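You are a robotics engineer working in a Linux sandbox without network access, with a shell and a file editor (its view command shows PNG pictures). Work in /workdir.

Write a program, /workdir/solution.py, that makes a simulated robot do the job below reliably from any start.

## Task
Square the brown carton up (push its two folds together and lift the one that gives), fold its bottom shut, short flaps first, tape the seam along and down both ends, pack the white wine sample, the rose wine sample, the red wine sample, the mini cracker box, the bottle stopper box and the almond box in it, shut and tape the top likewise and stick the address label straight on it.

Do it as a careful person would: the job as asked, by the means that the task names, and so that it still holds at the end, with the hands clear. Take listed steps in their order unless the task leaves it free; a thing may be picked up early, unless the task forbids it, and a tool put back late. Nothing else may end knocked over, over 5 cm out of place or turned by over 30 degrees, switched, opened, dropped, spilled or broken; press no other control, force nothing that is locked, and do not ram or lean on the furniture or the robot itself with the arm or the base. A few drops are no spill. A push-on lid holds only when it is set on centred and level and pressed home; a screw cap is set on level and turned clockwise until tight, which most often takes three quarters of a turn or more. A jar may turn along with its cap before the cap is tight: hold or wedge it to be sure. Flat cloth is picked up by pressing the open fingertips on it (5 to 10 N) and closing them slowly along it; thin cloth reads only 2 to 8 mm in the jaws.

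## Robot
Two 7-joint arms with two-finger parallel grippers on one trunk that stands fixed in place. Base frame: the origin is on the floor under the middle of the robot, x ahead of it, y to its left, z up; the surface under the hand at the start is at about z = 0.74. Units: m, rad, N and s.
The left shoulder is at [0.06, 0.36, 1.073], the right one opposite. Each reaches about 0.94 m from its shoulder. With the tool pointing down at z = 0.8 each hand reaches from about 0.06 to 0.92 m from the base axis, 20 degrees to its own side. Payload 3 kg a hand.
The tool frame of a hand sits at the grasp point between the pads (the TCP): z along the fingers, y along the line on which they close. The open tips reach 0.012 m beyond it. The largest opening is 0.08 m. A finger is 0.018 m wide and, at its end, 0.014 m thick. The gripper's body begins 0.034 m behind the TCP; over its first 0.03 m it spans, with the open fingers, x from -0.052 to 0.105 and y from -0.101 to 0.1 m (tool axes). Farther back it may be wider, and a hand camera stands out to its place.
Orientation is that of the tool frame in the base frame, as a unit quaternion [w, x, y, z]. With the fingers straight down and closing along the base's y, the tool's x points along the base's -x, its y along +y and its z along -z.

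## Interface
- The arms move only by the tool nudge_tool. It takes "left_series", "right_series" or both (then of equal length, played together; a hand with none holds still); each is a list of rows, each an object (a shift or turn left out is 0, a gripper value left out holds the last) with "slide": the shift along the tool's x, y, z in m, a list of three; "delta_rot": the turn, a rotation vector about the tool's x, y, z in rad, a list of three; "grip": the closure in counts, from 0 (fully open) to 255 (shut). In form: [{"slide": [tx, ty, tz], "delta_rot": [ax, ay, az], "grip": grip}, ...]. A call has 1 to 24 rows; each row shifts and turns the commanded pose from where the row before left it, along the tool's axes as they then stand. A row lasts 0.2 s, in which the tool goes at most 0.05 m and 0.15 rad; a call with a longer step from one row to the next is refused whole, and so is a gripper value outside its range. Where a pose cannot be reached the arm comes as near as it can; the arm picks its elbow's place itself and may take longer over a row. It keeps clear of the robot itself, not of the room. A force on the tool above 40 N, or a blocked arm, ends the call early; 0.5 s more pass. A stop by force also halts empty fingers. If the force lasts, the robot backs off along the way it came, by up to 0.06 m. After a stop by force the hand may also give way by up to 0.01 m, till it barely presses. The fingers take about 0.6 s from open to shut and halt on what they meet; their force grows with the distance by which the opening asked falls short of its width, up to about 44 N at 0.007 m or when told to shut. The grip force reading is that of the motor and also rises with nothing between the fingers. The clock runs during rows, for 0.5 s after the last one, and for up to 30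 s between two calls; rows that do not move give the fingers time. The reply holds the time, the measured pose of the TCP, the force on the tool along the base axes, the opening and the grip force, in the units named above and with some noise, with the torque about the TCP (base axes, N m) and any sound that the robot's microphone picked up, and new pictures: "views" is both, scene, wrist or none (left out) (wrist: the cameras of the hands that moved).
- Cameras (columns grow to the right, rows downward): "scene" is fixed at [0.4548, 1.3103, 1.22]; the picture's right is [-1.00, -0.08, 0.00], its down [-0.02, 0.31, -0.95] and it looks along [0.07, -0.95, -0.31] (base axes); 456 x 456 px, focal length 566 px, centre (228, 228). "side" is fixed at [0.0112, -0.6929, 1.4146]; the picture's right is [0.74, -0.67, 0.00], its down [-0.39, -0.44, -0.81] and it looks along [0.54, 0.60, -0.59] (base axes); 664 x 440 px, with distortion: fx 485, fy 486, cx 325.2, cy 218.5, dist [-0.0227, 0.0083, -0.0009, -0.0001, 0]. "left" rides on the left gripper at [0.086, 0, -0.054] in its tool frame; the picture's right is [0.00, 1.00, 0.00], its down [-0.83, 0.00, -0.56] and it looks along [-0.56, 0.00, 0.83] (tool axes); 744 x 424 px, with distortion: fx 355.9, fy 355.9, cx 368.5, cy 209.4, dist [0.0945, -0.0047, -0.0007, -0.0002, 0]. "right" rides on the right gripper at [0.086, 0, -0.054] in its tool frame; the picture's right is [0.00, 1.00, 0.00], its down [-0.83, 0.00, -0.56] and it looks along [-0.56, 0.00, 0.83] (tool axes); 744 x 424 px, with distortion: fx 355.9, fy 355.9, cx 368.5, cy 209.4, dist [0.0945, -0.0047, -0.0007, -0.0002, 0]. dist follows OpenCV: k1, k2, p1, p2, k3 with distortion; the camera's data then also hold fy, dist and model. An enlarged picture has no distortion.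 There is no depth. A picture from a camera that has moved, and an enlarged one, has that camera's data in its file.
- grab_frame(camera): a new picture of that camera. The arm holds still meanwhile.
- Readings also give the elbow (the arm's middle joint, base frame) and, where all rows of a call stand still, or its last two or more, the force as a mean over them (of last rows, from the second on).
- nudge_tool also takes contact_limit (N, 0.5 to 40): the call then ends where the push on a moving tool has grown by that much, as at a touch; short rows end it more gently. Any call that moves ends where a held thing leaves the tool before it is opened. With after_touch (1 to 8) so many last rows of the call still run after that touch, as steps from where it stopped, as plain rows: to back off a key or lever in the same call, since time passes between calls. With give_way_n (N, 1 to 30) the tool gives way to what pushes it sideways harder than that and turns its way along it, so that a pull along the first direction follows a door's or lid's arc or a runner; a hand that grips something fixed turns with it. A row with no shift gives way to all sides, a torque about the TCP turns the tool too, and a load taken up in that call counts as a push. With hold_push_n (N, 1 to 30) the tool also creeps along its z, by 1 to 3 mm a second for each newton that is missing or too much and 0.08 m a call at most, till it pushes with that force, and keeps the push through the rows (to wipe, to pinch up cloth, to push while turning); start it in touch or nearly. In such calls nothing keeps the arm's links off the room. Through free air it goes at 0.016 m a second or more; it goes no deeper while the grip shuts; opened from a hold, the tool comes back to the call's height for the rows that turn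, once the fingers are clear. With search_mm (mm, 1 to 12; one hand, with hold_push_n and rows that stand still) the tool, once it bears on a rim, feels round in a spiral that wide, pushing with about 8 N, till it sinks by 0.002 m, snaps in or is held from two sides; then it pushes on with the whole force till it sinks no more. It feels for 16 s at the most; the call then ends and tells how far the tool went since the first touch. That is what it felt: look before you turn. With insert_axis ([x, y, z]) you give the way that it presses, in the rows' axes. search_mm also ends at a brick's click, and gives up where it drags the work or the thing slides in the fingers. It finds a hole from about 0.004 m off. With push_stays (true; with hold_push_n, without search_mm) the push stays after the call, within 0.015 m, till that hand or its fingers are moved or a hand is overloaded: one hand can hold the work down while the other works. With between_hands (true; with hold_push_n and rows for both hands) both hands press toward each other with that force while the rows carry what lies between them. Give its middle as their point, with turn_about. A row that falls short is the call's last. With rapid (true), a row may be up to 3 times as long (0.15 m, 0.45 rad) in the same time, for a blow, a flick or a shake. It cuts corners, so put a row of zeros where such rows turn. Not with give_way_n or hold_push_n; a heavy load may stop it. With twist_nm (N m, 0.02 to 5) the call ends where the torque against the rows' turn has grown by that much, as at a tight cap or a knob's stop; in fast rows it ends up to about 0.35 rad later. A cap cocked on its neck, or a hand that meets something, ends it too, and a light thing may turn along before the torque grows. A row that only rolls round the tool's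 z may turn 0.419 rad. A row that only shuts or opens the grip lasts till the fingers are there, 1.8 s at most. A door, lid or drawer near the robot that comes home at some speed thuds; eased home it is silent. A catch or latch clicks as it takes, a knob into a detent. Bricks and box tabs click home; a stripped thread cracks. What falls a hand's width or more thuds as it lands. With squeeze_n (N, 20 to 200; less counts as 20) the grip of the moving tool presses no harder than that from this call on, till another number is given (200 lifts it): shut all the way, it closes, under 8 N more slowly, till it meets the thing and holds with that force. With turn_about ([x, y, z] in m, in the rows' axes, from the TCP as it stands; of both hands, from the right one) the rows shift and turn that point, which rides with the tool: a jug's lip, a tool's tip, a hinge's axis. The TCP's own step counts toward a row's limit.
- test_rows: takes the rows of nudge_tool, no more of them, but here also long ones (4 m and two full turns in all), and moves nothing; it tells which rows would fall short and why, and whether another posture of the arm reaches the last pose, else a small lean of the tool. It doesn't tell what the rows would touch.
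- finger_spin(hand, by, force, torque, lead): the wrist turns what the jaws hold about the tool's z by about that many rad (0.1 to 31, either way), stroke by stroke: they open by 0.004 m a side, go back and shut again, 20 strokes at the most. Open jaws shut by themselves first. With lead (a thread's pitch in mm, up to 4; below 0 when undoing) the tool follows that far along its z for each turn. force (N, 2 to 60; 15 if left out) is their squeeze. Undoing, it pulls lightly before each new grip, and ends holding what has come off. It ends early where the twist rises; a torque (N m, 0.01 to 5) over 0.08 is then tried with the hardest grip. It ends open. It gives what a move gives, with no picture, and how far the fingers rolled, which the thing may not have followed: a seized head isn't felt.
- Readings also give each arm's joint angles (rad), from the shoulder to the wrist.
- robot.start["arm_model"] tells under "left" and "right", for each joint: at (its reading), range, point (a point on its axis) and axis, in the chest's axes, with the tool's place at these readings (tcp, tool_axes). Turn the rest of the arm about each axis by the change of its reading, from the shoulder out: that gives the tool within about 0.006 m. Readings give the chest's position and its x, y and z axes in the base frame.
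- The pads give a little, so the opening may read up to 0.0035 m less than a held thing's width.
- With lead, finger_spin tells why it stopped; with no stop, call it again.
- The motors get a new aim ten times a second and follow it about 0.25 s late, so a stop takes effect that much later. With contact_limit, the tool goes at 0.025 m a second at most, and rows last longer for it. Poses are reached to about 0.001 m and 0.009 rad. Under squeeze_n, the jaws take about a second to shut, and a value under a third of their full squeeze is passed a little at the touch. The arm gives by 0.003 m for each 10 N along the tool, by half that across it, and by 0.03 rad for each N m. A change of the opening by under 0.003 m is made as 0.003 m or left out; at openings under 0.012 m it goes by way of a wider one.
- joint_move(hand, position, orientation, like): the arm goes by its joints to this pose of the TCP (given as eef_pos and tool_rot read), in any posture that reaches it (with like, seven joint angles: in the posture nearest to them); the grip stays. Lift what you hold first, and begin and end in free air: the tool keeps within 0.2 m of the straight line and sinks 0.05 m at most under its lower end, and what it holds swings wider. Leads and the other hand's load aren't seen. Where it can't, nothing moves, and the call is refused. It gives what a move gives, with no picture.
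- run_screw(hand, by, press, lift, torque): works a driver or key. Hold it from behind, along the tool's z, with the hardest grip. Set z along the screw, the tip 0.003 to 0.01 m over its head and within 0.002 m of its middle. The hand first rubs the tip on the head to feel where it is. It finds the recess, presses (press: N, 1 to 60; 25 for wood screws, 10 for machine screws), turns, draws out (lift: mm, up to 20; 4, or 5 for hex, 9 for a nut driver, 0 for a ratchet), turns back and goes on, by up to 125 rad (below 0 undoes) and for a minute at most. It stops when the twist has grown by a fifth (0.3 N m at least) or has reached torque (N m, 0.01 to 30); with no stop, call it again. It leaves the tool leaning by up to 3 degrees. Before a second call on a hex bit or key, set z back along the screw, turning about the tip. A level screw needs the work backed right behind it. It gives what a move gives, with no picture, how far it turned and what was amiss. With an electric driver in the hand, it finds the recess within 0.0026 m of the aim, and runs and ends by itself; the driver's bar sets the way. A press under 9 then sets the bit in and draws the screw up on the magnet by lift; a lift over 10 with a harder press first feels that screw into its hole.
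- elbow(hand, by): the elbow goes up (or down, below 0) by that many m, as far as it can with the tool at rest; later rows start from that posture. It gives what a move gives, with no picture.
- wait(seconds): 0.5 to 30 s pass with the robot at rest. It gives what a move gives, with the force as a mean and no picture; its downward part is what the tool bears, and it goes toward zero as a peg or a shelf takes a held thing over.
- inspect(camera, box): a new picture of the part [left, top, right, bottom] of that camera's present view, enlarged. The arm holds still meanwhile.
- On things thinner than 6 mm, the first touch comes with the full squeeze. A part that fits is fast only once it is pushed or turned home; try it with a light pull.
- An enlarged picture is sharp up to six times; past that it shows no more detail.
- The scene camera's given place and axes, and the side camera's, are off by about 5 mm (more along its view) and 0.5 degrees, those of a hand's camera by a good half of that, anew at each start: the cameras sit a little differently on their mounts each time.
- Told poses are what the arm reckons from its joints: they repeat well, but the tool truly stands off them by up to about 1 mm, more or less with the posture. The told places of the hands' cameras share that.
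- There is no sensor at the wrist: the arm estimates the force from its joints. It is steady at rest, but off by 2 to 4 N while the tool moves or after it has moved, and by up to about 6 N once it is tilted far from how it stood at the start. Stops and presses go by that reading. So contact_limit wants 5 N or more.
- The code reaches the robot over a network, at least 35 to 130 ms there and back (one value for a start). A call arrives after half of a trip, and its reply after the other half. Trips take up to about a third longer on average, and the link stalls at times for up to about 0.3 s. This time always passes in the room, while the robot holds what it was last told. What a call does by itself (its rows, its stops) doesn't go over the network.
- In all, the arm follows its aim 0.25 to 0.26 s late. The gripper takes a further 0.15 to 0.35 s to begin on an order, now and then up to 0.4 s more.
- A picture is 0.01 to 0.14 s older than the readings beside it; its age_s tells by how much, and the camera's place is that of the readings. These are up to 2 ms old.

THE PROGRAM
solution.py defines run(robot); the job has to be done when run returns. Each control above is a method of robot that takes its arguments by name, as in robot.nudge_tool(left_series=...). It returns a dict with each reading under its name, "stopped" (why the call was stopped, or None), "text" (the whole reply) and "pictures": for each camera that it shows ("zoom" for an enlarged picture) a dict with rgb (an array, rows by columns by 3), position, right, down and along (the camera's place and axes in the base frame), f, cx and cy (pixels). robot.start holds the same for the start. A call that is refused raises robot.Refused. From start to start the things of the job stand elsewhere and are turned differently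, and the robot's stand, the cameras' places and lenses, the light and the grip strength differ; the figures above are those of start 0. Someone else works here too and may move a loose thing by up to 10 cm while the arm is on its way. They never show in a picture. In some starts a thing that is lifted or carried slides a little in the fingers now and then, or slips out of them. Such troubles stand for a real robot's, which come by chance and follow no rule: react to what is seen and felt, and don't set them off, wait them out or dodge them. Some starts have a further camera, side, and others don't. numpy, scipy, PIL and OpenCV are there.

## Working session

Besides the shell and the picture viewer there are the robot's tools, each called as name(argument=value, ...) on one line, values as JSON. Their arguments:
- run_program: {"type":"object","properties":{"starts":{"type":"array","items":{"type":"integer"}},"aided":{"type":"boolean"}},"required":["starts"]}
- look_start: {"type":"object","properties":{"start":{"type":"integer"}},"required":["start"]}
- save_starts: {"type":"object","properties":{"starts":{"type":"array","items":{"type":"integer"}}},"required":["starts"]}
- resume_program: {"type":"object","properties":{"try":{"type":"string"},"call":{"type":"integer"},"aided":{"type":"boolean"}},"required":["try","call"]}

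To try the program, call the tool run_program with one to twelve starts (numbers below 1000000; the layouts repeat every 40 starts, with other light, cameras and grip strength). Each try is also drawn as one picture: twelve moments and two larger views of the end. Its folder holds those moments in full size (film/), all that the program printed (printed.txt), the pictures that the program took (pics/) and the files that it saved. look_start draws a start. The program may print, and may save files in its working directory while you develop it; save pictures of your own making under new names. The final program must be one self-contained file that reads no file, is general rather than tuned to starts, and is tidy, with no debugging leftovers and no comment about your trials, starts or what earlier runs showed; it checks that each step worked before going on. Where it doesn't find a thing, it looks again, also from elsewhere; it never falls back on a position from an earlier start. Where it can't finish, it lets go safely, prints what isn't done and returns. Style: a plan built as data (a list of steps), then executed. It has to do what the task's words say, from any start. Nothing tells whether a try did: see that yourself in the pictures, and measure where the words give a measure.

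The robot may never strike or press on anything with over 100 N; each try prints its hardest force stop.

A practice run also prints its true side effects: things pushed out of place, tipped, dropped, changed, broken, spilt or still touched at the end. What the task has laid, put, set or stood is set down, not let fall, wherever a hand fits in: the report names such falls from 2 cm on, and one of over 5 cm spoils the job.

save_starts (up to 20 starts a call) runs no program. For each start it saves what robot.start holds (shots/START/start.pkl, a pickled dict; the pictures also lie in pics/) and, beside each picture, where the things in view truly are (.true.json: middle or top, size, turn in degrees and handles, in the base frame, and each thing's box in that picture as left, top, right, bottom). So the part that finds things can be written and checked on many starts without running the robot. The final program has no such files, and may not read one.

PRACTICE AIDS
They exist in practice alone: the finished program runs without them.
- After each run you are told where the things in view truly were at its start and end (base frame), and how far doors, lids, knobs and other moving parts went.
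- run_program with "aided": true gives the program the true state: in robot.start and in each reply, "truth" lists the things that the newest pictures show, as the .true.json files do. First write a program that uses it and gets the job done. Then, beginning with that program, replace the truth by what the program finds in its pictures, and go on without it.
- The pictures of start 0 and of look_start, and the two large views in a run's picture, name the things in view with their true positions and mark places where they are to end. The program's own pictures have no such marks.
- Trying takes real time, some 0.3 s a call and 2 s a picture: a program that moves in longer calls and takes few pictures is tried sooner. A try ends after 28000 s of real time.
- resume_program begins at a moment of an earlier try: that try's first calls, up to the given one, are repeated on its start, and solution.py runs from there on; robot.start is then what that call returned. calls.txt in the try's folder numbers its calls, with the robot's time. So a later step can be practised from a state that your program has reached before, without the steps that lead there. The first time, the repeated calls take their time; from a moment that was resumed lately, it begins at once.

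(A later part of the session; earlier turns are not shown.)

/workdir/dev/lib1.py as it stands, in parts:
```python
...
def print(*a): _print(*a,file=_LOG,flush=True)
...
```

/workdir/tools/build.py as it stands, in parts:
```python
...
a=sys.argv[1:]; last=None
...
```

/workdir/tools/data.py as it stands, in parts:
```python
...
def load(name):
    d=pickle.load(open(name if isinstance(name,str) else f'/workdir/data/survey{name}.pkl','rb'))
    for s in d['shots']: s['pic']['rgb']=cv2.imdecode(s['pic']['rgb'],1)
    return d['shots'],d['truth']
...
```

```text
truly, at the start (base frame, m): brown carton middle [0.545, 0.004, 0.742], turned -122.0 degrees; white wine sample middle [0.583, 0.234, 0.758], turned -27.0 degrees; brown carton inside top [0.508, 0.028, 0.828], turned -122.0 degrees; rose wine sample middle [0.735, -0.094, 0.758], turned 94.0 degrees; red wine sample middle [0.808, 0.113, 0.758], turned 161.0 degrees; mini cracker box middle [0.616, 0.308, 0.757], turned -4.0 degrees; bottle stopper box middle [0.731, 0.337, 0.756], turned 98.0 degrees; almond box middle [0.82, 0.248, 0.755], turned 151.0 degrees; address label middle [0.528, -0.539, 0.815], turned -127.0 degrees; brown carton back top flap middle [0.534, -0.189, 0.752], turned to 0.0 degrees (shut 90.0, open 0.0); red tape gun middle [0.532, -0.358, 0.769], turned -6.0 degrees; brown carton right top flap middle [0.512, -0.217, 0.745], turned to -0.0 degrees (shut 90.0, open 0.0); brown carton back wall middle [0.455, -0.139, 0.752], turned to 178.0 degrees (shut 90.0, open 0.0); brown carton right wall middle [0.436, -0.169, 0.745], turned to 2.0 degrees (shut 90.0, open 0.0); brown carton front top flap middle [0.625, -0.046, 0.742], turned to 0.0 degrees (shut 90.0, open 0.0); carton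 leaflet middle [0.885, -0.229, 0.873], turned -99.0 degrees
truly, at the end (base frame, m): brown carton middle [0.563, 0.249, 0.792], turned 0.0 degrees; white wine sample middle [0.661, 0.141, 0.765], turned -90.0 degrees; brown carton inside top [0.564, 0.163, 0.748], turned 0.0 degrees; rose wine sample middle [0.466, 0.142, 0.765], turned -90.0 degrees; red wine sample middle [0.625, 0.145, 0.765], turned -90.0 degrees; mini cracker box middle [0.505, 0.143, 0.764], turned -90.0 degrees; bottle stopper box middle [0.567, 0.141, 0.759], turned -90.0 degrees; almond box middle [0.562, 0.143, 0.79], turned 90.0 degrees; address label middle [0.573, 0.12, 0.845], turned -87.0 degrees; label feeder middle [0.549, -0.555, 0.777], turned -127.0 degrees; red tape gun middle [0.535, -0.358, 0.769], turned -6.0 degrees; brown carton front top flap middle [0.564, 0.206, 0.843], turned to 90.2 degrees (shut 90.0, open 0.0); brown carton left top flap middle [0.485, 0.162, 0.839], turned to 89.9 degrees (shut 90.0, open 0.0)
truly, parts that move: brown carton back top flap turns from 90 (shut) to 0 (open) degrees: 0 at the start, 0 to 90.3 on the way, 90.2 at the end; brown carton right top flap turns from 90 (shut) to 0 (open) degrees: -0 at the start, -0.1 to 121 on the way, 89.9 at the end; brown carton back wall turns from 90 (shut) to 0 (open) degrees: 178 at the start, 45 to 178 on the way, 90.1 at the end; brown carton right wall turns from 90 (shut) to 0 (open) degrees: 2 at the start, 2 to 135 on the way, 89.9 at the end; brown carton front top flap turns from 90 (shut) to 0 (open) degrees: 0 at the start, -1.3 to 90.3 on the way, 90.2 at the end; brown carton left bottom flap turns from 90 (shut) to 0 (open) degrees: 0 at the start, 0 to 121.2 on the way, 89.7 at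 the end; brown carton left wall turns from 90 (shut) to 0 (open) degrees: 2 at the start, 2 to 114.9 on the way, 89.9 at the end; brown carton front bottom flap turns from 90 (shut) to 0 (open) degrees: 0 at the start, -1.5 to 90.3 on the way, 90 at the end
The parcel is packed, taped and labelled.

start 210: the program ran to its end; ended at 1037 s after 513 calls; force stops 0; side effects: none; picture: runs/109_start210/film.png
truly, at the start (base frame, m): brown carton middle [0.6, 0.193, 0.742], turned -102.0 degrees; white wine sample middle [0.585, 0.413, 0.758], turned 132.0 degrees; brown carton inside top [0.556, 0.202, 0.828], turned -102.0 degrees; rose wine sample middle [0.789, 0.319, 0.758], turned -13.0 degrees; red wine sample middle [0.835, 0.215, 0.758], turned 99.0 degrees; mini cracker box middle [0.615, 0.526, 0.757], turned -178.0 degrees; bottle stopper box middle [0.717, 0.44, 0.756], turned -85.0 degrees; almond box middle [0.839, 0.38, 0.755], turned -177.0 degrees; address label middle [0.45, -0.366, 0.815], turned -101.0 degrees; brown carton back bottom flap middle [0.473, 0.046, 0.752], turned to 0.0 degrees (shut 90.0, open 0.0); brown carton right bottom flap middle [0.47, 0.011, 0.745], turned to -0.0 degrees (shut 90.0, open 0.0); brown carton back wall middle [0.565, 0.027, 0.752], turned to 178.0 degrees (shut 90.0, open 0.0); brown carton right wall middle [0.558, -0.008, 0.745], turned to 2.0 degrees (shut 90.0, open 0.0); brown carton back top flap middle [0.657, 0.008, 0.752], turned to 0.0 degrees (shut 90.0, open 0.0); brown carton right top flap middle [0.646, -0.026, 0.745], turned to -0.0 degrees (shut 90.0, open 0.0); red tape gun middle [0.521, -0.204, 0.769], turned -20.0 degrees
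truly, at the end (base frame, m): brown carton middle [0.531, 0.251, 0.792], turned 0.0 degrees; white wine sample middle [0.631, 0.146, 0.765], turned 93.0 degrees; brown carton inside top [0.531, 0.164, 0.748], turned 0.0 degrees; rose wine sample middle [0.434, 0.146, 0.765], turned 89.0 degrees; red wine sample middle [0.595, 0.147, 0.765], turned 93.0 degrees; mini cracker box middle [0.473, 0.145, 0.764], turned 89.0 degrees; bottle stopper box middle [0.536, 0.144, 0.759], turned 89.0 degrees; almond box middle [0.533, 0.145, 0.79], turned 90.0 degrees; address label middle [0.542, 0.118, 0.845], turned -90.0 degrees; label feeder middle [0.475, -0.371, 0.777], turned -101.0 degrees; brown carton front top flap middle [0.531, 0.208, 0.843], turned to 90.2 degrees (shut 90.0, open 0.0); brown carton left top flap middle [0.453, 0.164, 0.839], turned to 89.9 degrees (shut 90.0, open 0.0)
truly, parts that move: brown carton back bottom flap turns from 90 (shut) to 0 (open) degrees: 0 at the start, -2.9 to 90.3 on the way, 90 at the end; brown carton right bottom flap turns from 90 (shut) to 0 (open) degrees: -0 at the start, -0 to 119.1 on the way, 89.7 at the end; brown carton back wall turns from 90 (shut) to 0 (open) degrees: 178 at the start, 45.1 to 178 on the way, 90.2 at the end; brown carton right wall turns from 90 (shut) to 0 (open) degrees: 2 at the start, 2 to 134.9 on the way, 89.8 at the end; brown carton back top flap turns from 90 (shut) to 0 (open) degrees: 0 at the start, 0 to 90.2 on the way, 90.1 at the end; brown carton right top flap turns from 90 (shut) to 0 (open) degrees: -0 at the start, -0.6 to 121 on the way, 89.9 at the end; brown carton left wall turns from 90 (shut) to 0 (open) degrees: 2 at the start, 2 to 111.4 on the way, 89.8 at the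 end; brown carton left bottom flap turns from 90 (shut) to 0 (open) degrees: 0 at the start, 0 to 120.4 on the way, 89.7 at the end
The parcel is packed, taped and labelled.

start 213: the program ran to its end; ended at 1269 s after 597 calls; force stops 0; side effects: none; picture: runs/109_start213/film.png
truly, at the start (base frame, m): brown carton middle [0.49, 0.014, 0.742], turned -101.0 degrees; white wine sample middle [0.622, 0.412, 0.758], turned -76.0 degrees; brown carton inside top [0.446, 0.022, 0.828], turned -101.0 degrees; rose wine sample middle [0.551, 0.209, 0.758], turned -167.0 degrees; red wine sample middle [0.763, 0.368, 0.758], turned 32.0 degrees; mini cracker box middle [0.514, 0.341, 0.757], turned -121.0 degrees; bottle stopper box middle [0.831, 0.04, 0.756], turned -132.0 degrees; almond box middle [0.712, 0.182, 0.755], turned -64.0 degrees; address label middle [0.511, -0.567, 0.815], turned -114.0 degrees; brown carton back top flap middle [0.551, -0.17, 0.752], turned to 0.0 degrees (shut 90.0, open 0.0); brown carton back wall middle [0.459, -0.153, 0.752], turned to 178.0 degrees (shut 90.0, open 0.0); red tape gun middle [0.635, -0.343, 0.769], turned -15.0 degrees; brown carton front top flap middle [0.582, -0.003, 0.742], turned to 0.0 degrees (shut 90.0, open 0.0); brown carton left top flap middle [0.585, 0.032, 0.749], turned to 0.0 degrees (shut 90.0, open 0.0); brown carton back bottom flap middle [0.367, -0.136, 0.752], turned to 0.0 degrees (shut 90.0, open 0.0); brown carton left wall middle [0.497, 0.048, 0.749], turned to 2.0 degrees (shut 90.0, open 0.0)
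truly, at the end (base frame, m): brown carton middle [0.565, 0.227, 0.792], turned 1.0 degrees; white wine sample middle [0.665, 0.119, 0.765], turned 92.0 degrees; brown carton inside top [0.567, 0.14, 0.748], turned 1.0 degrees; rose wine sample middle [0.47, 0.117, 0.765], turned 91.0 degrees; red wine sample middle [0.629, 0.121, 0.765], turned -88.0 degrees; mini cracker box middle [0.509, 0.119, 0.764], turned 91.0 degrees; bottle stopper box middle [0.572, 0.119, 0.759], turned 91.0 degrees; almond box middle [0.57, 0.121, 0.796], turned -90.0 degrees; address label middle [0.579, 0.098, 0.845], turned -90.0 degrees; label feeder middle [0.535, -0.578, 0.777], turned -114.0 degrees; brown carton front top flap middle [0.566, 0.183, 0.843], turned to 90.2 degrees (shut 90.0, open 0.0); brown carton left top flap middle [0.488, 0.138, 0.839], turned to 89.9 degrees (shut 90.0, open 0.0)
truly, parts that move: brown carton back top flap turns from 90 (shut) to 0 (open) degrees: 0 at the start, -0.5 to 90.3 on the way, 90.2 at the end; brown carton back wall turns from 90 (shut) to 0 (open) degrees: 178 at the start, 45.1 to 178 on the way, 90.1 at the end; brown carton front top flap turns from 90 (shut) to 0 (open) degrees: 0 at the start, -0.8 to 90.3 on the way, 90.2 at the end; brown carton left top flap turns from 90 (shut) to 0 (open) degrees: 0 at the start, 0 to 119.1 on the way, 89.9 at the end; brown carton back bottom flap turns from 90 (shut) to 0 (open) degrees: 0 at the start, -2.8 to 90.3 on the way, 90 at the end; brown carton left wall turns from 90 (shut) to 0 (open) degrees: 2 at the start, 2 to 114.8 on the way, 89.9 at the end; brown carton right top flap turns from 90 (shut) to 0 (open) degrees: -0 at the start, -0 to 122.8 on the way, 89.9 at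 the end; brown carton right wall turns from 90 (shut) to 0 (open) degrees: 2 at the start, 2 to 134.9 on the way, 89.9 at the end
make room: stopped in row 12 (left hand): the held thing left the tool; the commanded pose is now the measured one
tape the bottom: stopped in row 20 (right hand): the held thing left the tool; the commanded pose is now the measured one
The parcel is packed, taped and labelled.

start 215: the program ran to its end; ended at 1206 s after 614 calls; force stops 0; side effects: none; picture: runs/109_start215/film.png
truly, at the start (base frame, m): brown carton middle [0.613, 0.117, 0.742], turned -82.0 degrees; white wine sample middle [0.49, 0.296, 0.758], turned 11.0 degrees; brown carton inside top [0.569, 0.111, 0.828], turned -82.0 degrees; rose wine sample middle [0.807, 0.249, 0.758], turned 35.0 degrees; red wine sample middle [0.683, 0.446, 0.758], turned -13.0 degrees; mini cracker box middle [0.595, 0.316, 0.757], turned -96.0 degrees; bottle stopper box middle [0.794, 0.415, 0.756], turned -1.0 degrees; almond box middle [0.461, 0.364, 0.755], turned -24.0 degrees; address label middle [0.727, -0.417, 0.815], turned -82.0 degrees; brown carton back bottom flap middle [0.545, -0.065, 0.752], turned to 0.0 degrees (shut 90.0, open 0.0); brown carton right bottom flap middle [0.554, -0.099, 0.745], turned to -0.0 degrees (shut 90.0, open 0.0); brown carton back wall middle [0.638, -0.051, 0.752], turned to 178.0 degrees (shut 90.0, open 0.0); brown carton front bottom flap middle [0.52, 0.103, 0.742], turned to 0.0 degrees (shut 90.0, open 0.0); brown carton right wall middle [0.643, -0.086, 0.745], turned to 2.0 degrees (shut 90.0, open 0.0); brown carton left bottom flap middle [0.519, 0.139, 0.749], turned to 0.0 degrees (shut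 90.0, open 0.0); brown carton left wall middle [0.608, 0.152, 0.749], turned to 2.0 degrees (shut 90.0, open 0.0)
truly, at the end (base frame, m): brown carton middle [0.573, 0.252, 0.792], turned -1.0 degrees; white wine sample middle [0.668, 0.142, 0.765], turned 89.0 degrees; brown carton inside top [0.571, 0.165, 0.748], turned -1.0 degrees; rose wine sample middle [0.473, 0.146, 0.765], turned -91.0 degrees; mini cracker box middle [0.512, 0.148, 0.764], turned 89.0 degrees; bottle stopper box middle [0.574, 0.145, 0.759], turned 89.0 degrees; almond box middle [0.572, 0.146, 0.79], turned -91.0 degrees; address label middle [0.583, 0.121, 0.845], turned -91.0 degrees; brown carton front top flap middle [0.572, 0.209, 0.843], turned to 90.2 degrees (shut 90.0, open 0.0); brown carton left top flap middle [0.493, 0.166, 0.839], turned to 89.9 degrees (shut 90.0, open 0.0)
truly, parts that move: brown carton back bottom flap turns from 90 (shut) to 0 (open) degrees: 0 at the start, -2.9 to 90.3 on the way, 90 at the end; brown carton right bottom flap turns from 90 (shut) to 0 (open) degrees: -0 at the start, -0 to 118.8 on the way, 89.7 at the end; brown carton back wall turns from 90 (shut) to 0 (open) degrees: 178 at the start, 45.2 to 178 on the way, 90.1 at the end; brown carton front bottom flap turns from 90 (shut) to 0 (open) degrees: 0 at the start, -1.5 to 90.3 on the way, 90 at the end; brown carton right wall turns from 90 (shut) to 0 (open) degrees: 2 at the start, 2 to 134.8 on the way, 89.9 at the end; brown carton left bottom flap turns from 90 (shut) to 0 (open) degrees: 0 at the start, 0 to 119.5 on the way, 89.7 at the end; brown carton left wall turns from 90 (shut) to 0 (open) degrees: 2 at the start, 2 to 112.7 on the way, 89.9 at the end; brown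 carton left top flap turns from 90 (shut) to 0 (open) degrees: 0 at the start, -1.5 to 120.4 on the way, 89.9 at the end
tape the bottom: the tape gun has slid in the hand
The parcel is packed, taped and labelled.

start 216: the program ran to its end; ended at 1144 s after 549 calls; force stops 0; side effects: none; picture: runs/109_start216/film.png
truly, at the start (base frame, m): brown carton middle [0.501, 0.098, 0.742], turned -88.0 degrees; white wine sample middle [0.402, 0.271, 0.758], turned -129.0 degrees; brown carton inside top [0.456, 0.097, 0.828], turned -88.0 degrees; rose wine sample middle [0.474, 0.468, 0.758], turned -44.0 degrees; red wine sample middle [0.742, 0.32, 0.758], turned -12.0 degrees; mini cracker box middle [0.34, 0.404, 0.757], turned -63.0 degrees; bottle stopper box middle [0.481, 0.262, 0.756], turned 91.0 degrees; almond box middle [0.669, 0.414, 0.755], turned -38.0 degrees; address label middle [0.552, -0.445, 0.815], turned -88.0 degrees; brown carton back wall middle [0.506, -0.071, 0.752], turned to 178.0 degrees (shut 90.0, open 0.0); brown carton back bottom flap middle [0.412, -0.074, 0.752], turned to 0.0 degrees (shut 90.0, open 0.0); brown carton right wall middle [0.507, -0.107, 0.745], turned to 2.0 degrees (shut 90.0, open 0.0); brown carton right bottom flap middle [0.417, -0.109, 0.745], turned to -0.0 degrees (shut 90.0, open 0.0); brown carton back top flap middle [0.6, -0.069, 0.752], turned to 0.0 degrees (shut 90.0, open 0.0); brown carton right top flap middle [0.597, -0.104, 0.745], turned to -0.0 degrees (shut 90.0, open 0.0); brown carton front bottom flap middle [0.407, 0.096, 0.742], turned to 0.0 degrees (shut 90.0, open 0.0)
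truly, at the end (base frame, m): brown carton middle [0.53, 0.27, 0.792], turned 0.0 degrees; white wine sample middle [0.628, 0.163, 0.765], turned 90.0 degrees; brown carton inside top [0.53, 0.184, 0.748], turned 0.0 degrees; rose wine sample middle [0.433, 0.163, 0.765], turned -90.0 degrees; red wine sample middle [0.592, 0.162, 0.765], turned -90.0 degrees; mini cracker box middle [0.472, 0.164, 0.764], turned -90.0 degrees; bottle stopper box middle [0.533, 0.164, 0.759], turned 90.0 degrees; address label middle [0.54, 0.14, 0.845], turned -89.0 degrees; brown carton front top flap middle [0.53, 0.227, 0.843], turned to 90.2 degrees (shut 90.0, open 0.0); label feeder middle [0.578, -0.445, 0.777], turned -88.0 degrees; brown carton left top flap middle [0.452, 0.183, 0.839], turned to 89.9 degrees (shut 90.0, open 0.0); red tape gun middle [0.532, -0.292, 0.769], turned 2.0 degrees; brown carton left wall middle [0.408, 0.183, 0.792], turned to 89.9 degrees (shut 90.0, open 0.0)
truly, parts that move: brown carton back wall turns from 90 (shut) to 0 (open) degrees: 178 at the start, 45 to 178 on the way, 90.1 at the end; brown carton back bottom flap turns from 90 (shut) to 0 (open) degrees: 0 at the start, -2.9 to 90.3 on the way, 90 at the end; brown carton right wall turns from 90 (shut) to 0 (open) degrees: 2 at the start, 2 to 135 on the way, 89.9 at the end; brown carton right bottom flap turns from 90 (shut) to 0 (open) degrees: -0 at the start, -0 to 120 on the way, 89.7 at the end; brown carton back top flap turns from 90 (shut) to 0 (open) degrees: 0 at the start, 0 to 90.3 on the way, 90.2 at the end; brown carton right top flap turns from 90 (shut) to 0 (open) degrees: -0 at the start, -0 to 119.7 on the way, 89.9 at the end; brown carton front bottom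 flap turns from 90 (shut) to 0 (open) degrees: 0 at the start, -1.5 to 90.3 on the way, 90 at the end; brown carton left top flap turns from 90 (shut) to 0 (open) degrees: 0 at the start, 0 to 119.5 on the way, 89.9 at the end
The parcel is packed, taped and labelled.

start 218: the program ran to its end; ended at 1227 s after 605 calls; force stops 0; side effects: none; picture: runs/109_start218/film.png
truly, at the start (base frame, m): brown carton middle [0.561, 0.073, 0.742], turned -80.0 degrees; white wine sample middle [0.515, 0.255, 0.758], turned 168.0 degrees; brown carton inside top [0.518, 0.066, 0.828], turned -80.0 degrees; rose wine sample middle [0.797, 0.03, 0.758], turned -12.0 degrees; red wine sample middle [0.754, 0.193, 0.758], turned -116.0 degrees; mini cracker box middle [0.545, 0.393, 0.757], turned 21.0 degrees; bottle stopper box middle [0.789, 0.359, 0.756], turned -11.0 degrees; almond box middle [0.855, 0.271, 0.755], turned -54.0 degrees; address label middle [0.658, -0.566, 0.815], turned -108.0 degrees; brown carton back wall middle [0.591, -0.094, 0.752], turned to 178.0 degrees (shut 90.0, open 0.0); brown carton back bottom flap middle [0.498, -0.11, 0.752], turned to 0.0 degrees (shut 90.0, open 0.0); brown carton right wall middle [0.597, -0.129, 0.745], turned to 2.0 degrees (shut 90.0, open 0.0); brown carton right bottom flap middle [0.508, -0.144, 0.745], turned to -0.0 degrees (shut 90.0, open 0.0); brown carton back top flap middle [0.683, -0.078, 0.752], turned to 0.0 degrees (shut 90.0, open 0.0); brown carton front bottom flap middle [0.469, 0.057, 0.742], turned to 0.0 degrees (shut 90.0, open 0.0); brown carton left wall middle [0.555, 0.108, 0.749], turned to 2.0 degrees (shut 90.0, open 0.0)
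truly, at the end (base frame, m): brown carton middle [0.57, 0.239, 0.792], turned -1.0 degrees; white wine sample middle [0.666, 0.129, 0.765], turned -92.0 degrees; brown carton inside top [0.568, 0.152, 0.748], turned -1.0 degrees; rose wine sample middle [0.471, 0.134, 0.765], turned -91.0 degrees; red wine sample middle [0.63, 0.131, 0.765], turned 88.0 degrees; mini cracker box middle [0.51, 0.135, 0.764], turned -91.0 degrees; bottle stopper box middle [0.571, 0.134, 0.759], turned 89.0 degrees; almond box middle [0.569, 0.133, 0.79], turned -91.0 degrees; address label middle [0.576, 0.107, 0.845], turned -92.0 degrees; brown carton front top flap middle [0.569, 0.195, 0.843], turned to 90.2 degrees (shut 90.0, open 0.0); brown carton left top flap middle [0.49, 0.154, 0.839], turned to 89.9 degrees (shut 90.0, open 0.0)
truly, parts that move: brown carton back wall turns from 90 (shut) to 0 (open) degrees: 178 at the start, 45 to 178 on the way, 90.1 at the end; brown carton back bottom flap turns from 90 (shut) to 0 (open) degrees: 0 at the start, -2.8 to 90.3 on the way, 90 at the end; brown carton right wall turns from 90 (shut) to 0 (open) degrees: 2 at the start, 2 to 135 on the way, 89.9 at the end; brown carton right bottom flap turns from 90 (shut) to 0 (open) degrees: -0 at the start, -0 to 120.9 on the way, 89.7 at the end; brown carton back top flap turns from 90 (shut) to 0 (open) degrees: 0 at the start, 0 to 90.3 on the way, 90.2 at the end; brown carton front bottom flap turns from 90 (shut) to 0 (open) degrees: 0 at the start, -1.4 to 90.3 on the way, 90 at the end; brown carton left wall turns from 90 (shut) to 0 (open) degrees: 2 at the start, 2 to 113.2 on the way, 89.9 at the end; brown carton left top flap turns from 90 (shut) to 0 (open)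 degrees: 0 at the start, -1.5 to 120.3 on the way, 89.9 at the end
tape the bottom: the tape has a gap
The parcel is packed, taped and labelled.

start 219: the program ran to its end; ended at 1160 s after 608 calls; force stops 0; side effects: none; picture: runs/109_start219/film.png
truly, at the start (base frame, m): brown carton middle [0.577, 0.131, 0.742], turned -87.0 degrees; white wine sample middle [0.433, 0.336, 0.758], turned -139.0 degrees; brown carton inside top [0.533, 0.129, 0.828], turned -87.0 degrees; rose wine sample middle [0.567, 0.331, 0.758], turned 28.0 degrees; red wine sample middle [0.656, 0.547, 0.758], turned -166.0 degrees; mini cracker box middle [0.462, 0.537, 0.757], turned 100.0 degrees; bottle stopper box middle [0.725, 0.36, 0.756], turned -32.0 degrees; almond box middle [0.767, 0.228, 0.755], turned -41.0 degrees; address label middle [0.606, -0.435, 0.815], turned -114.0 degrees; brown carton back wall middle [0.586, -0.039, 0.752], turned to 178.0 degrees (shut 90.0, open 0.0); brown carton back top flap middle [0.68, -0.034, 0.752], turned to 0.0 degrees (shut 90.0, open 0.0); brown carton right top flap middle [0.678, -0.069, 0.745], turned to -0.0 degrees (shut 90.0, open 0.0); brown carton back bottom flap middle [0.492, -0.044, 0.752], turned to 0.0 degrees (shut 90.0, open 0.0); brown carton right bottom flap middle [0.498, -0.079, 0.745], turned to -0.0 degrees (shut 90.0, open 0.0); brown carton front top flap middle [0.671, 0.136, 0.742], turned to 0.0 degrees (shut 90.0, open 0.0); brown carton left wall middle [0.575, 0.166, 0.749], turned to 2.0 degrees (shut 90.0, open 0.0)
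truly, at the end (base frame, m): brown carton middle [0.54, 0.269, 0.792], turned 1.0 degrees; white wine sample middle [0.639, 0.16, 0.765], turned 91.0 degrees; brown carton inside top [0.541, 0.182, 0.748], turned 1.0 degrees; rose wine sample middle [0.444, 0.158, 0.765], turned -89.0 degrees; red wine sample middle [0.603, 0.162, 0.765], turned 91.0 degrees; mini cracker box middle [0.483, 0.159, 0.764], turned -89.0 degrees; bottle stopper box middle [0.545, 0.16, 0.759], turned -89.0 degrees; almond box middle [0.543, 0.161, 0.79], turned -89.0 degrees; address label middle [0.551, 0.14, 0.845], turned -88.0 degrees; brown carton front top flap middle [0.541, 0.225, 0.843], turned to 90.2 degrees (shut 90.0, open 0.0); brown carton left top flap middle [0.463, 0.181, 0.839], turned to 89.9 degrees (shut 90.0, open 0.0); label feeder middle [0.63, -0.446, 0.777], turned -114.0 degrees; brown carton left wall middle [0.42, 0.18, 0.792], turned to 89.8 degrees (shut 90.0, open 0.0)
truly, parts that move: brown carton back wall turns from 90 (shut) to 0 (open) degrees: 178 at the start, 45 to 178 on the way, 90.2 at the end; brown carton back top flap turns from 90 (shut) to 0 (open) degrees: 0 at the start, 0 to 90.3 on the way, 90.2 at the end; brown carton right top flap turns from 90 (shut) to 0 (open) degrees: -0 at the start, -0.2 to 119.5 on the way, 89.9 at the end; brown carton back bottom flap turns from 90 (shut) to 0 (open) degrees: 0 at the start, -2.9 to 90.3 on the way, 90 at the end; brown carton right bottom flap turns from 90 (shut) to 0 (open) degrees: -0 at the start, -0 to 119.7 on the way, 89.7 at the end; brown carton front top flap turns from 90 (shut) to 0 (open) degrees: 0 at the start, -0.4 to 90.3 on the way, 90.2 at the end; brown carton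 left wall turns from 90 (shut) to 0 (open) degrees: 2 at the start, 2 to 112.7 on the way, 89.8 at the end; brown carton left top flap turns from 90 (shut) to 0 (open) degrees: 0 at the start, -1.5 to 119.8 on the way, 89.9 at the end
tape the bottom: stopped in row 17 (right hand): the held thing left the tool; the commanded pose is now the measured one
pack the white wine sample: stopped in row 8 (left hand): the held thing left the tool; the commanded pose is now the measured one
pack the mini cracker box: stopped in row 8 (left hand): the held thing left the tool; the commanded pose is now the measured one
The parcel is packed, taped and labelled.

start 222: the program ran to its end; ended at 986 s after 493 calls; force stops 0; side effects: none; picture: runs/109_start222/film.png
truly, at the start (base frame, m): brown carton middle [0.464, 0.164, 0.742], turned -72.0 degrees; white wine sample middle [0.445, 0.414, 0.758], turned -19.0 degrees; brown carton inside top [0.422, 0.15, 0.828], turned -72.0 degrees; rose wine sample middle [0.68, 0.177, 0.758], turned -76.0 degrees; red wine sample middle [0.693, 0.539, 0.758], turned -42.0 degrees; mini cracker box middle [0.46, 0.502, 0.757], turned 16.0 degrees; bottle stopper box middle [0.571, 0.591, 0.756], turned -99.0 degrees; almond box middle [0.565, 0.39, 0.755], turned 150.0 degrees; address label middle [0.66, -0.342, 0.815], turned -79.0 degrees; brown carton back wall middle [0.516, 0.002, 0.752], turned to 178.0 degrees (shut 90.0, open 0.0); brown carton back bottom flap middle [0.427, -0.027, 0.752], turned to 0.0 degrees (shut 90.0, open 0.0); brown carton back top flap middle [0.606, 0.031, 0.752], turned to 0.0 degrees (shut 90.0, open 0.0); brown carton left wall middle [0.453, 0.197, 0.749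], turned to 2.0 degrees (shut 90.0, open 0.0); brown carton front bottom flap middle [0.375, 0.135, 0.742], turned to 0.0 degrees (shut 90.0, open 0.0); brown carton left bottom flap middle [0.368, 0.17, 0.749], turned to 0.0 degrees (shut 90.0, open 0.0); brown carton front top flap middle [0.553, 0.193, 0.742], turned to 0.0 degrees (shut 90.0, open 0.0)
truly, at the end (base frame, m): brown carton middle [0.53, 0.27, 0.792], turned 0.0 degrees; white wine sample middle [0.629, 0.164, 0.765], turned -90.0 degrees; brown carton inside top [0.53, 0.183, 0.748], turned 0.0 degrees; rose wine sample middle [0.432, 0.161, 0.765], turned 90.0 degrees; red wine sample middle [0.592, 0.163, 0.765], turned -90.0 degrees; mini cracker box middle [0.471, 0.163, 0.764], turned -90.0 degrees; bottle stopper box middle [0.533, 0.162, 0.759], turned 90.0 degrees; almond box middle [0.531, 0.163, 0.79], turned 90.0 degrees; address label middle [0.54, 0.141, 0.845], turned -89.0 degrees; brown carton front top flap middle [0.53, 0.227, 0.843], turned to 90.2 degrees (shut 90.0, open 0.0); brown carton left top flap middle [0.451, 0.183, 0.839], turned to 89.9 degrees (shut 90.0, open 0.0); brown carton left wall middle [0.408, 0.183, 0.792], turned to 89.7 degrees (shut 90.0, open 0.0); brown carton right top flap middle [0.609, 0.183, 0.839], turned to 89.9 degrees (shut 90.0, open 0.0)
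truly, parts that move: brown carton back wall turns from 90 (shut) to 0 (open) degrees: 178 at the start, 45 to 178 on the way, 90.3 at the end; brown carton back bottom flap turns from 90 (shut) to 0 (open) degrees: 0 at the start, -2.9 to 90.2 on the way, 90 at the end; brown carton back top flap turns from 90 (shut) to 0 (open) degrees: 0 at the start, 0 to 90.3 on the way, 90.2 at the end; brown carton left wall turns from 90 (shut) to 0 (open) degrees: 2 at the start, 2 to 135 on the way, 89.7 at the end; brown carton front bottom flap turns from 90 (shut) to 0 (open) degrees: 0 at the start, -1.4 to 90.2 on the way, 90 at the end; brown carton left bottom flap turns from 90 (shut) to 0 (open) degrees: 0 at the start, 0 to 121.5 on the way, 89.7 at the end; brown carton front top flap turns from 90 (shut) to 0 (open) degrees: 0 at the start, -1.3 to 90.3 on the way, 90.2 at the end; brown carton left top flap turns from 90 (shut) to 0 (open) degrees: 0 at the start, 0 to 118.9 on the way, 89.9 at the end
The parcel is packed, taped and labelled.

start 228: the program ran to its end; ended at 1139 s after 572 calls; force stops 0; side effects: none; picture: runs/109_start228/film.png
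truly, at the start (base frame, m): white wine sample middle [0.663, 0.487, 0.758], turned -134.0 degrees; brown carton inside top [0.557, -0.046, 0.828], turned -21.0 degrees; rose wine sample middle [0.696, 0.252, 0.758], turned 155.0 degrees; red wine sample middle [0.757, 0.353, 0.758], turned 122.0 degrees; mini cracker box middle [0.556, 0.279, 0.757], turned 60.0 degrees; bottle stopper box middle [0.44, 0.164, 0.756], turned -57.0 degrees; almond box middle [0.48, 0.442, 0.755], turned -49.0 degrees; address label middle [0.649, -0.495, 0.815], turned -88.0 degrees; brown carton left bottom flap middle [0.508, -0.075, 0.749], turned to 0.0 degrees (shut 90.0, open 0.0); brown carton front bottom flap middle [0.539, -0.092, 0.742], turned to 0.0 degrees (shut 90.0, open 0.0); brown carton left wall middle [0.541, 0.008, 0.749], turned to 2.0 degrees (shut 90.0, open 0.0); brown carton left top flap middle [0.573, 0.092, 0.749], turned to 0.0 degrees (shut 90.0, open 0.0); brown carton back bottom flap middle [0.697, -0.154, 0.752], turned to 0.0 degrees (shut 90.0, open 0.0); brown carton front top flap middle [0.608, 0.083, 0.742], turned to 0.0 degrees (shut 90.0, open 0.0); brown carton back wall middle [0.732, -0.066, 0.752], turned to 178.0 degrees (shut 90.0, open 0.0); brown carton right bottom flap middle [0.732, -0.163, 0.745], turned to -0.0 degrees (shut 90.0, open 0.0)
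truly, at the end (base frame, m): brown carton middle [0.529, 0.268, 0.792], turned 0.0 degrees; brown carton inside top [0.529, 0.182, 0.748], turned 0.0 degrees; rose wine sample middle [0.429, 0.161, 0.765], turned 90.0 degrees; red wine sample middle [0.589, 0.164, 0.765], turned -89.0 degrees; mini cracker box middle [0.468, 0.164, 0.764], turned 90.0 degrees; bottle stopper box middle [0.531, 0.163, 0.759], turned -90.0 degrees; address label middle [0.539, 0.136, 0.845], turned -90.0 degrees; brown carton front top flap middle [0.529, 0.225, 0.843], turned to 90.2 degrees (shut 90.0, open 0.0); brown carton left top flap middle [0.451, 0.182, 0.839], turned to 89.9 degrees (shut 90.0, open 0.0); brown carton left wall middle [0.408, 0.182, 0.792], turned to 89.9 degrees (shut 90.0, open 0.0); label feeder middle [0.675, -0.494, 0.777], turned -88.0 degrees
truly, parts that move: brown carton left bottom flap turns from 90 (shut) to 0 (open) degrees: 0 at the start, 0 to 120 on the way, 89.7 at the end; brown carton front bottom flap turns from 90 (shut) to 0 (open) degrees: 0 at the start, -1.5 to 90.3 on the way, 90 at the end; brown carton left wall turns from 90 (shut) to 0 (open) degrees: 2 at the start, 2 to 113.7 on the way, 89.9 at the end; brown carton left top flap turns from 90 (shut) to 0 (open) degrees: 0 at the start, -1.5 to 120.7 on the way, 89.9 at the end; brown carton back bottom flap turns from 90 (shut) to 0 (open) degrees: 0 at the start, -2.8 to 90.3 on the way, 90 at the end; brown carton front top flap turns from 90 (shut) to 0 (open) degrees: 0 at the start, -1.5 to 90.3 on the way, 90.2 at the end; brown carton back wall turns from 90 (shut) to 0 (open) degrees: 178 at the start, 45 to 178 on the way, 90.1 at the end; brown carton right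 bottom flap turns from 90 (shut) to 0 (open) degrees: -0 at the start, -0.1 to 120 on the way, 89.7 at the end
The parcel is packed, taped and labelled.
```

```bash
cd /workdir; ls runs/109_start205 runs/109_start205/film; tail -42 runs/109_start205/calls.txt | cut -c1-220; ls runs/109_start205/pics | tail -14
```

```text
runs/109_start205:
calls.txt
film
film.png
pics
printed.txt
solution.py

runs/109_start205/film:
00_0s.png
01_44s.png
02_62s.png
03_87s.png
04_111s.png
05_134s.png
06_172s.png
07_209s.png
08_266s.png
09_335s.png
10_396s.png
11_492s.png
192 399.2 s grab_frame
193 399.3 s grab_frame
194 401.4 s joint_move
195 401.4 s grab_frame
196 404.0 s joint_move
197 408.1 s joint_move
198 408.2 s grab_frame
199 411.6 s joint_move
200 413.6 s nudge_tool
201 417.1 s joint_move
202 420.1 s joint_move
203 421.4 s nudge_tool
204 423.9 s nudge_tool
205 429.3 s nudge_tool
206 431.7 s nudge_tool
207 433.7 s nudge_tool
208 435.4 s nudge_tool
209 439.8 s nudge_tool
210 442.2 s nudge_tool
211 447.6 s nudge_tool
212 450.6 s nudge_tool
213 452.5 s nudge_tool
214 454.3 s nudge_tool
215 456.1 s nudge_tool
216 460.4 s joint_move
217 464.3 s joint_move
218 464.3 s grab_frame
219 464.4 s grab_frame
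220 468.4 s nudge_tool
221 470.7 s joint_move
222 473.7 s joint_move
223 474.5 s joint_move
224 475.3 s joint_move
225 478.4 s joint_move
226 480.8 s joint_move
227 480.8 s grab_frame
228 480.9 s grab_frame
229 485.1 s nudge_tool
230 487.4 s joint_move
231 490.5 s joint_move
232 491.3 s joint_move
233 492.1 s joint_move
229_right.json
229_right.png
231_left.json
231_left.png
234_right.json
234_right.png
256_left.json
256_left.png
257_right.json
257_right.png
266_left.json
266_left.png
267_right.json
267_right.png
```

View /workdir/runs/109_start205/film.png

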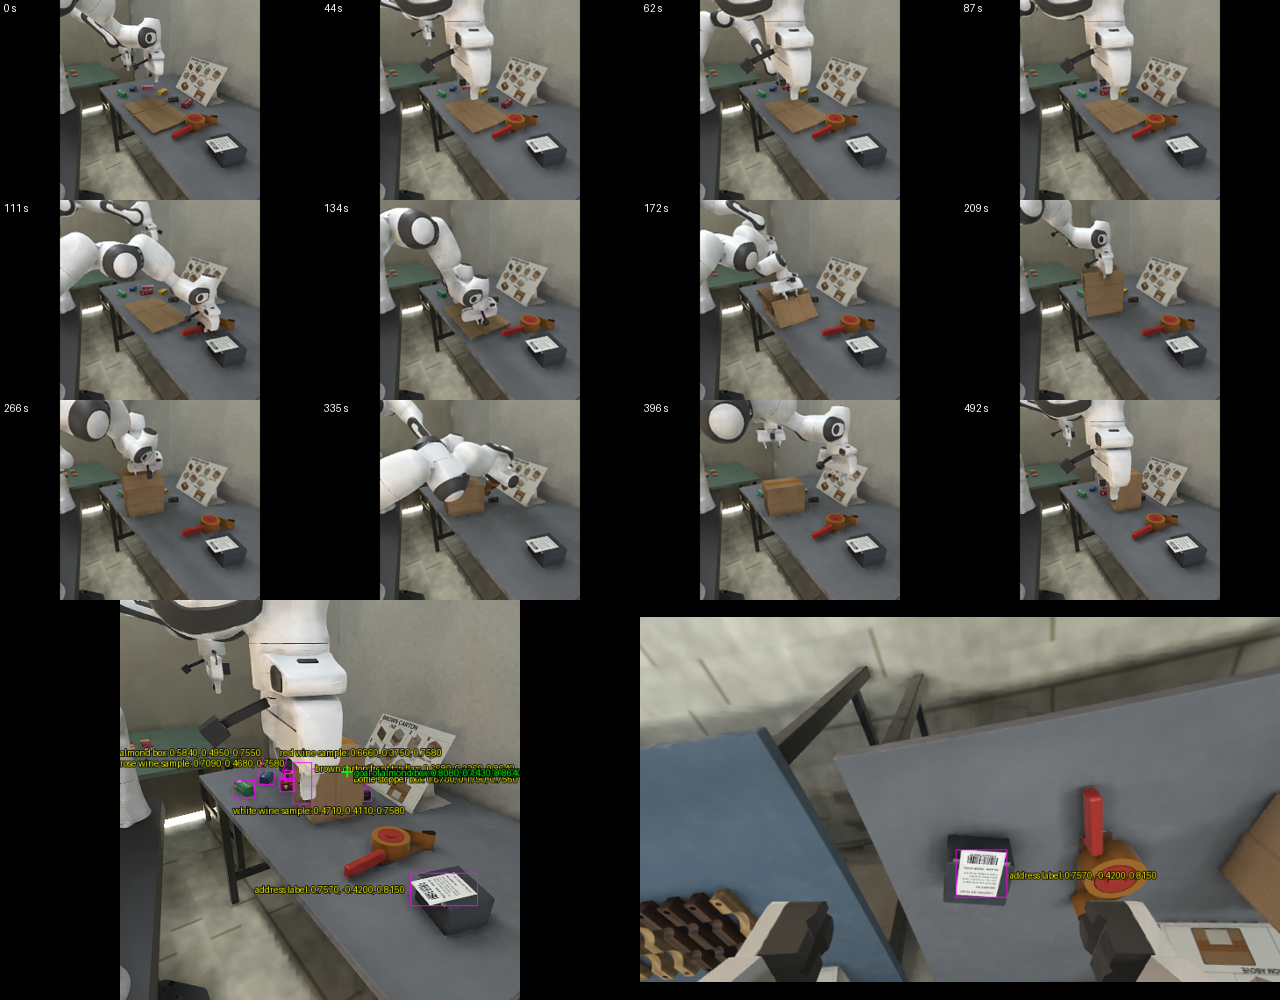

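```bash
cd /workdir && python3 - <<'E'
from PIL import Image
import json
d='runs/109_start205/pics/'
ims=[Image.open(d+n+'.png').resize((496,283)) for n in ('229_right','234_right','256_left','257_right')]
s=Image.new('RGB',(992,566))
for i,m in enumerate(ims): s.paste(m,((i%2)*496,(i//2)*283))
s.save('view/a.png')
for n in ('229_right','231_left','234_right','256_left','257_right'): print(n,json.load(open(d+n+'.json'))['position'])
E
cat src/z_dev.py; cat tools/build.py
```

```text
229_right [0.5579, -0.2211, 1.15]
231_left [0.8071, 0.2656, 1.0656]
234_right [0.3453, 0.0266, 1.0667]
256_left [0.5704, 0.5073, 1.1504]
257_right [0.5694, -0.2272, 1.1506]

import sys, pickle, base64, traceback, time
np.set_printoptions(precision=4, suppress=True, linewidth=200)
_LOG = open('log.txt', 'w'); TRUTH = {}; ROBOT = None
def log(*a): print(*a, file=_LOG, flush=True)
def note(r):
    tr = r.get('truth'); new = {}
    if tr:
        for t in (tr['things'] if isinstance(tr, dict) else tr): new[t['name']] = t
    TRUTH.update(new); return new
def peek(cam, show=True):
    new = note(ROBOT.grab_frame(camera=cam)); c = new.get('brown carton', {})
    if show: log('   PEEK', cam, c.get('centre'), c.get('yaw'), c.get('tilt'), ' '.join('%s=%.0f' % (''.join(w[0] for w in n.split()[2:]), t['now']) for n, t in sorted(new.items()) if 'now' in t and abs(t['now']) > 0.6 and 'left wall' not in n and 'back wall' not in n))
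def zoom(cam, P, half):
    c = CAMS[cam] if cam in CAMS else ROBOT.grab_frame(camera=cam)['pictures'][cam]
    if cam in ('scene', 'side'): CAMS[cam] = c
    d = np.asarray(P) - c['position']; z = d @ c['along']
    u = c['cx'] + c['f'] * (d @ c['right']) / z; v = c['cy'] + c['f'] * (d @ c['down']) / z; h = half * c['f'] / z
    H, W = c['rgb'].shape[:2]
    note(ROBOT.inspect(camera=cam, box=[int(max(0, u - h * W / H)), int(max(0, v - h)), int(min(W, u + h * W / H)), int(min(H, v + h))]))
CAMS = {}
Rig.force = lambda self, hand: np.array(self.reading[hand + "_contact_force"])
_call = Rig.call
def _logged(self, control, **a):
    aim = dict(self.aim); s = _call(self, control, **a); r = self.reading
    heard = [x for x in r['text'].split('\n') if 'heard' in x]
    for h in HANDS:
        if h + '_series' in a or a.get('hand') == h or np.linalg.norm(self.force(h)) > 7:
            p, R = self.pose(h); e = apart((p, R), aim[h])[1]; F = self.force(h); jm = control == 'joint_move' and a['hand'] == h
            loud = jm or s or heard or np.linalg.norm(F) > 7 or e > 0.025 or np.linalg.norm(p - aim[h][0]) > 0.004
            log('%s%.1f' % (' ' if loud else '.', r['clock']), h[0], np.round(p, 3), *(('jm', np.round(self.joints(h), 2)) if jm else ('e', np.round((p - aim[h][0]) * 1000).astype(int), '%.2f' % e, 'F', np.round(F).astype(int), 'w%.3f' % self.width(h), np.round(self.joints(h), 2) if e > 0.05 else '')), (s or '')[:70].replace('stopped in ', ''), *[x[:60] for x in heard])
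    return s
Rig.call = _logged
_N = [0]; STEP = ['']
def keep(eyes, hand, r):
    new = note(r); pic = dict(r['pictures'][hand]); pic['rgb'] = cv2.imencode('.png', pic['rgb'])[1]; _N[0] += 1
    pickle.dump(dict(hand=hand, tag=STEP[0], pic=pic, truth=dict(TRUTH), cams=_pack(eyes.cameras), places=_pack(eyes.places), reading={k: v for k, v in eyes.rig.reading.items() if k.startswith(('left', 'right', 'clock'))}), open('view%03d_%s_%s.pkl' % (_N[0], STEP[0], hand[0]), 'wb'))
def compare(name, place, least=0):
    try:
        per = 180; extra = ''
        if name == 'box':
            end = 'bottom' if place.middle[2] > 0.88 else 'top'
            P = [vec(*TRUTH['brown carton %s %s flap' % (s, end)]['pivot']) for s in ('front', 'back')]
            t = Place((P[0] + P[1]) / 2, bearing(TRUTH['brown carton front %s flap' % end]['axis']))
            extra = ' '.join('%s%.0f' % (s[0], TRUTH['brown carton %s %s flap' % (s, end)]['now']) for s in ('left', 'right', 'front', 'back')) + ' w%.0f z%.3f' % (TRUTH['brown carton right wall']['now'], t.middle[2])
        else:
            q = TRUTH[{'carton': 'brown carton', 'tube': 'brown carton', GUN: 'red tape gun', 'label': 'address label', 'leaflet': 'carton leaflet'}.get(name, name)]
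            t = Place(vec(*q['centre']), q['yaw']); extra = ('tilt %d' % q['tilt'] if q['tilt'] else '') + (' shape%d' % SHAPES[name].index(place.shape) if place.shape in SHAPES.get(name, [0])[1:] else '')
            if name == 'carton': t.middle = t.at(0.085); per = 360
            if name == 'tube': a = TRUTH['brown carton right wall']['now']; t.middle = t.at(0.17 * cos(a)); extra = 'angle %.0f' % a
            if name == 'leaflet': t.middle = t.at(0, -0.092)
            if name in ('label', 'leaflet'): t.yaw += 90
        d = (place.middle - t.middle)[:2]
        if np.linalg.norm(d) >= least: log('    CMP', name, np.round(place.middle[:2], 3), '%.0f' % place.yaw, 'err', np.round(d * 1000).astype(int), '%.1f' % wrap(place.yaw - t.yaw, per), extra)
    except KeyError: pass
def packed(item):
    box = JOB.box; out = []
    for i in ITEMS[:ITEMS.index(item) + 1]:
        if t := TRUTH.get(i.name): c = box.inner(vec(*t['centre'])); out.append('%s %d,%d,%d y%d t%d' % (i.name[:3], c[0] * 1000, c[1] * 1000, t['centre'][2] * 1000 - 740, wrap(t['yaw'] - box.yaw - 90, 180), t['tilt']))
    log('    IN', ' | '.join(out))
def true_seat(p, R):
    t = TRUTH.get('red tape gun')
    return np.round((R.T @ (vec(*t['centre']) - p) - IN_HAND @ (vec(0, 0, .029) - GRIP)) * 1000) if t else ''
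def tape_pictures(box):
    if ZOOMS:
        zoom('scene', box.at(0, 0, -0.02), 0.17)
def label_report(box):
    if t := TRUTH.get('address label'): log('    LABEL', np.round(box.inner(vec(*t['centre'])) * 1000), 'yaw %.1f tilt %s' % (wrap(t['yaw'] + 90 - box.yaw, 180), t['tilt']))
_suppress = suppress
class suppress(_suppress):
    def __exit__(self, t, e, tb):
        if e: log('SUPPRESSED', str(e)[:90], ' '.join(f.name for f in traceback.extract_tb(tb)))
        return super().__exit__(t, e, tb)
ZOOMS = True; _T = [0]
def trouble(job):
    log('TROUBLE %s @%s' % (str(sys.exc_info()[1])[:110], ' '.join(f.name + ':%d' % f.lineno for f in traceback.extract_tb(sys.exc_info()[2])[1:])))
    _T[0] += 1; _save(job, 't%d' % _T[0])
    if _T[0] > 11: raise KeyboardInterrupt
def _pack(o):
    if isinstance(o, Place): return {'__place': (o.middle, o.yaw, next(((n, i) for n, L in SHAPES.items() for i, s in enumerate(L) if s is o.shape), o.shape and 'box'))}
    if isinstance(o, Camera): return {'__cam': (o.error, o.table)}
    if isinstance(o, tuple) and len(o) == 2 and isinstance(o[1], Hold): return {'__held': (o[0], vars(o[1]))}
    if isinstance(o, dict): return {k: _pack(v) for k, v in o.items()}
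    return o
def _unpack(o):
    if not isinstance(o, dict): return o
    if '__cam' in o: return Camera(*o['__cam'])
    if '__held' in o: h = Hold(**o['__held'][1]); return o['__held'][0], GUN_HOLD if h == GUN_HOLD else h
    if '__seat' in o: return None
    if '__place' in o:
        m, y, s = o['__place']; return box_at(m, y, m[2]) if s == 'box' else Place(m, y, s and SHAPES[s[0]][s[1]])
    return {k: _unpack(v) for k, v in o.items()}
def _save(job, name):
    pickle.dump({'job': _pack({k: v for k, v in vars(job).items() if k not in ('rig', 'eyes')}), 'eyes': _pack({k: v for k, v in vars(job.eyes).items() if k != 'rig'}), 'aim': job.rig.aim, 'truth': TRUTH, 'clock': ROBOT.wait(seconds=0.5)['clock']}, open('state_%s.pkl' % name, 'wb'))
NAMES = 'look room square stand fold tape gun flip pack0 pack1 pack2 pack3 pack4 pack5 fold2 tape2 gun2 label press clear'.split()
def run(robot):
    global ROBOT, JOB
    ROBOT = robot; note(robot.start); JOB = job = Job(robot); first = 0; assert len(NAMES) == len(PLAN)
    CAMS.update({k: v for k, v in robot.start.get('pictures', {}).items() if k in ('scene', 'side')})
    if STATE:
        st = pickle.loads(base64.b64decode(STATE)); first = NAMES.index(FIRST)
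        vars(job).update(_unpack(st['job'])); vars(job.eyes).update(_unpack(st['eyes'])); job.rig.aim = {h: st['aim'][h] if apart(st['aim'][h], job.rig.pose(h))[0] < 0.012 else job.rig.pose(h) for h in HANDS}; TRUTH.update(st['truth'])
        job.gun_home = job.gun_home or job.eyes.places.get(GUN)
        with suppress(Exception): CAMS['side'] = ROBOT.grab_frame(camera='side')['pictures']['side']
    try:
        if EXP:
            job.rig.aim = {h: job.rig.pose(h) for h in HANDS}
            if not exp(job): return
        if STATE and AFTER_TROUBLE: clear_hands(job)
        for name, step in list(zip(NAMES, PLAN))[first:]:
            _save(job, name); STEP[0] = name
            if name == LAST: break
            log('==', name, '%.0f' % job.rig.reading['clock'], time.strftime('%H:%M'))
            if not carry_out(job, step) and step.needed: log('GAVE UP'); break
        else: _save(job, 'end'); log('DONE')
    except KeyboardInterrupt: log('TOO MANY')
    except Exception: log('CRASH', traceback.format_exc()[-700:])
"""build.py [RUN[_startN] STATE [FIRST]] [-l LAST] [-x exp.py]: dev solution.py; prints try and call for resume"""
import sys,glob,base64,pickle,re
a=sys.argv[1:]; last=None
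if '-l' in a: i=a.index('-l'); last=a[i+1]; del a[i:i+2]
exp=''
if '-x' in a: i=a.index('-x'); exp=open(a[i+1]).read(); del a[i:i+2]
src=''.join(open(f).read() for f in sorted(glob.glob('/workdir/src/[a-z]_*.py')) if not f.endswith('y_run.py'))
state=first=None
if a:
    r,_,s=a[0].partition('_')
    d=glob.glob('/workdir/runs/%03d_start%s'%(int(r),s or '*'))[0]; raw=open(glob.glob(f'{d}/**/state_{a[1]}.pkl',recursive=True)[0],'rb').read()
    state=base64.b64encode(raw).decode(); first=a[2] if len(a)>2 else a[1]; clock=pickle.loads(raw)['clock']
    c=[l.split() for l in open(d+'/calls.txt') if re.match(r'\d+ ',l)]
    c=min((x for x in c if x[3]=='wait'),key=lambda x:abs(float(x[1])-clock)); print('try',d.split('/')[-1],'call',c[0],'(dt %.2f)'%(float(c[1])-clock))
open('/workdir/solution.py','w').write(src+exp+f'AFTER_TROUBLE={bool(a and re.match(r"t[0-9]",a[1]))}\nEXP={bool(exp)}\nSTATE={state!r}\nFIRST={first!r}\nLAST={last!r}\n')
compile(open('/workdir/solution.py').read(),'s','exec')
```

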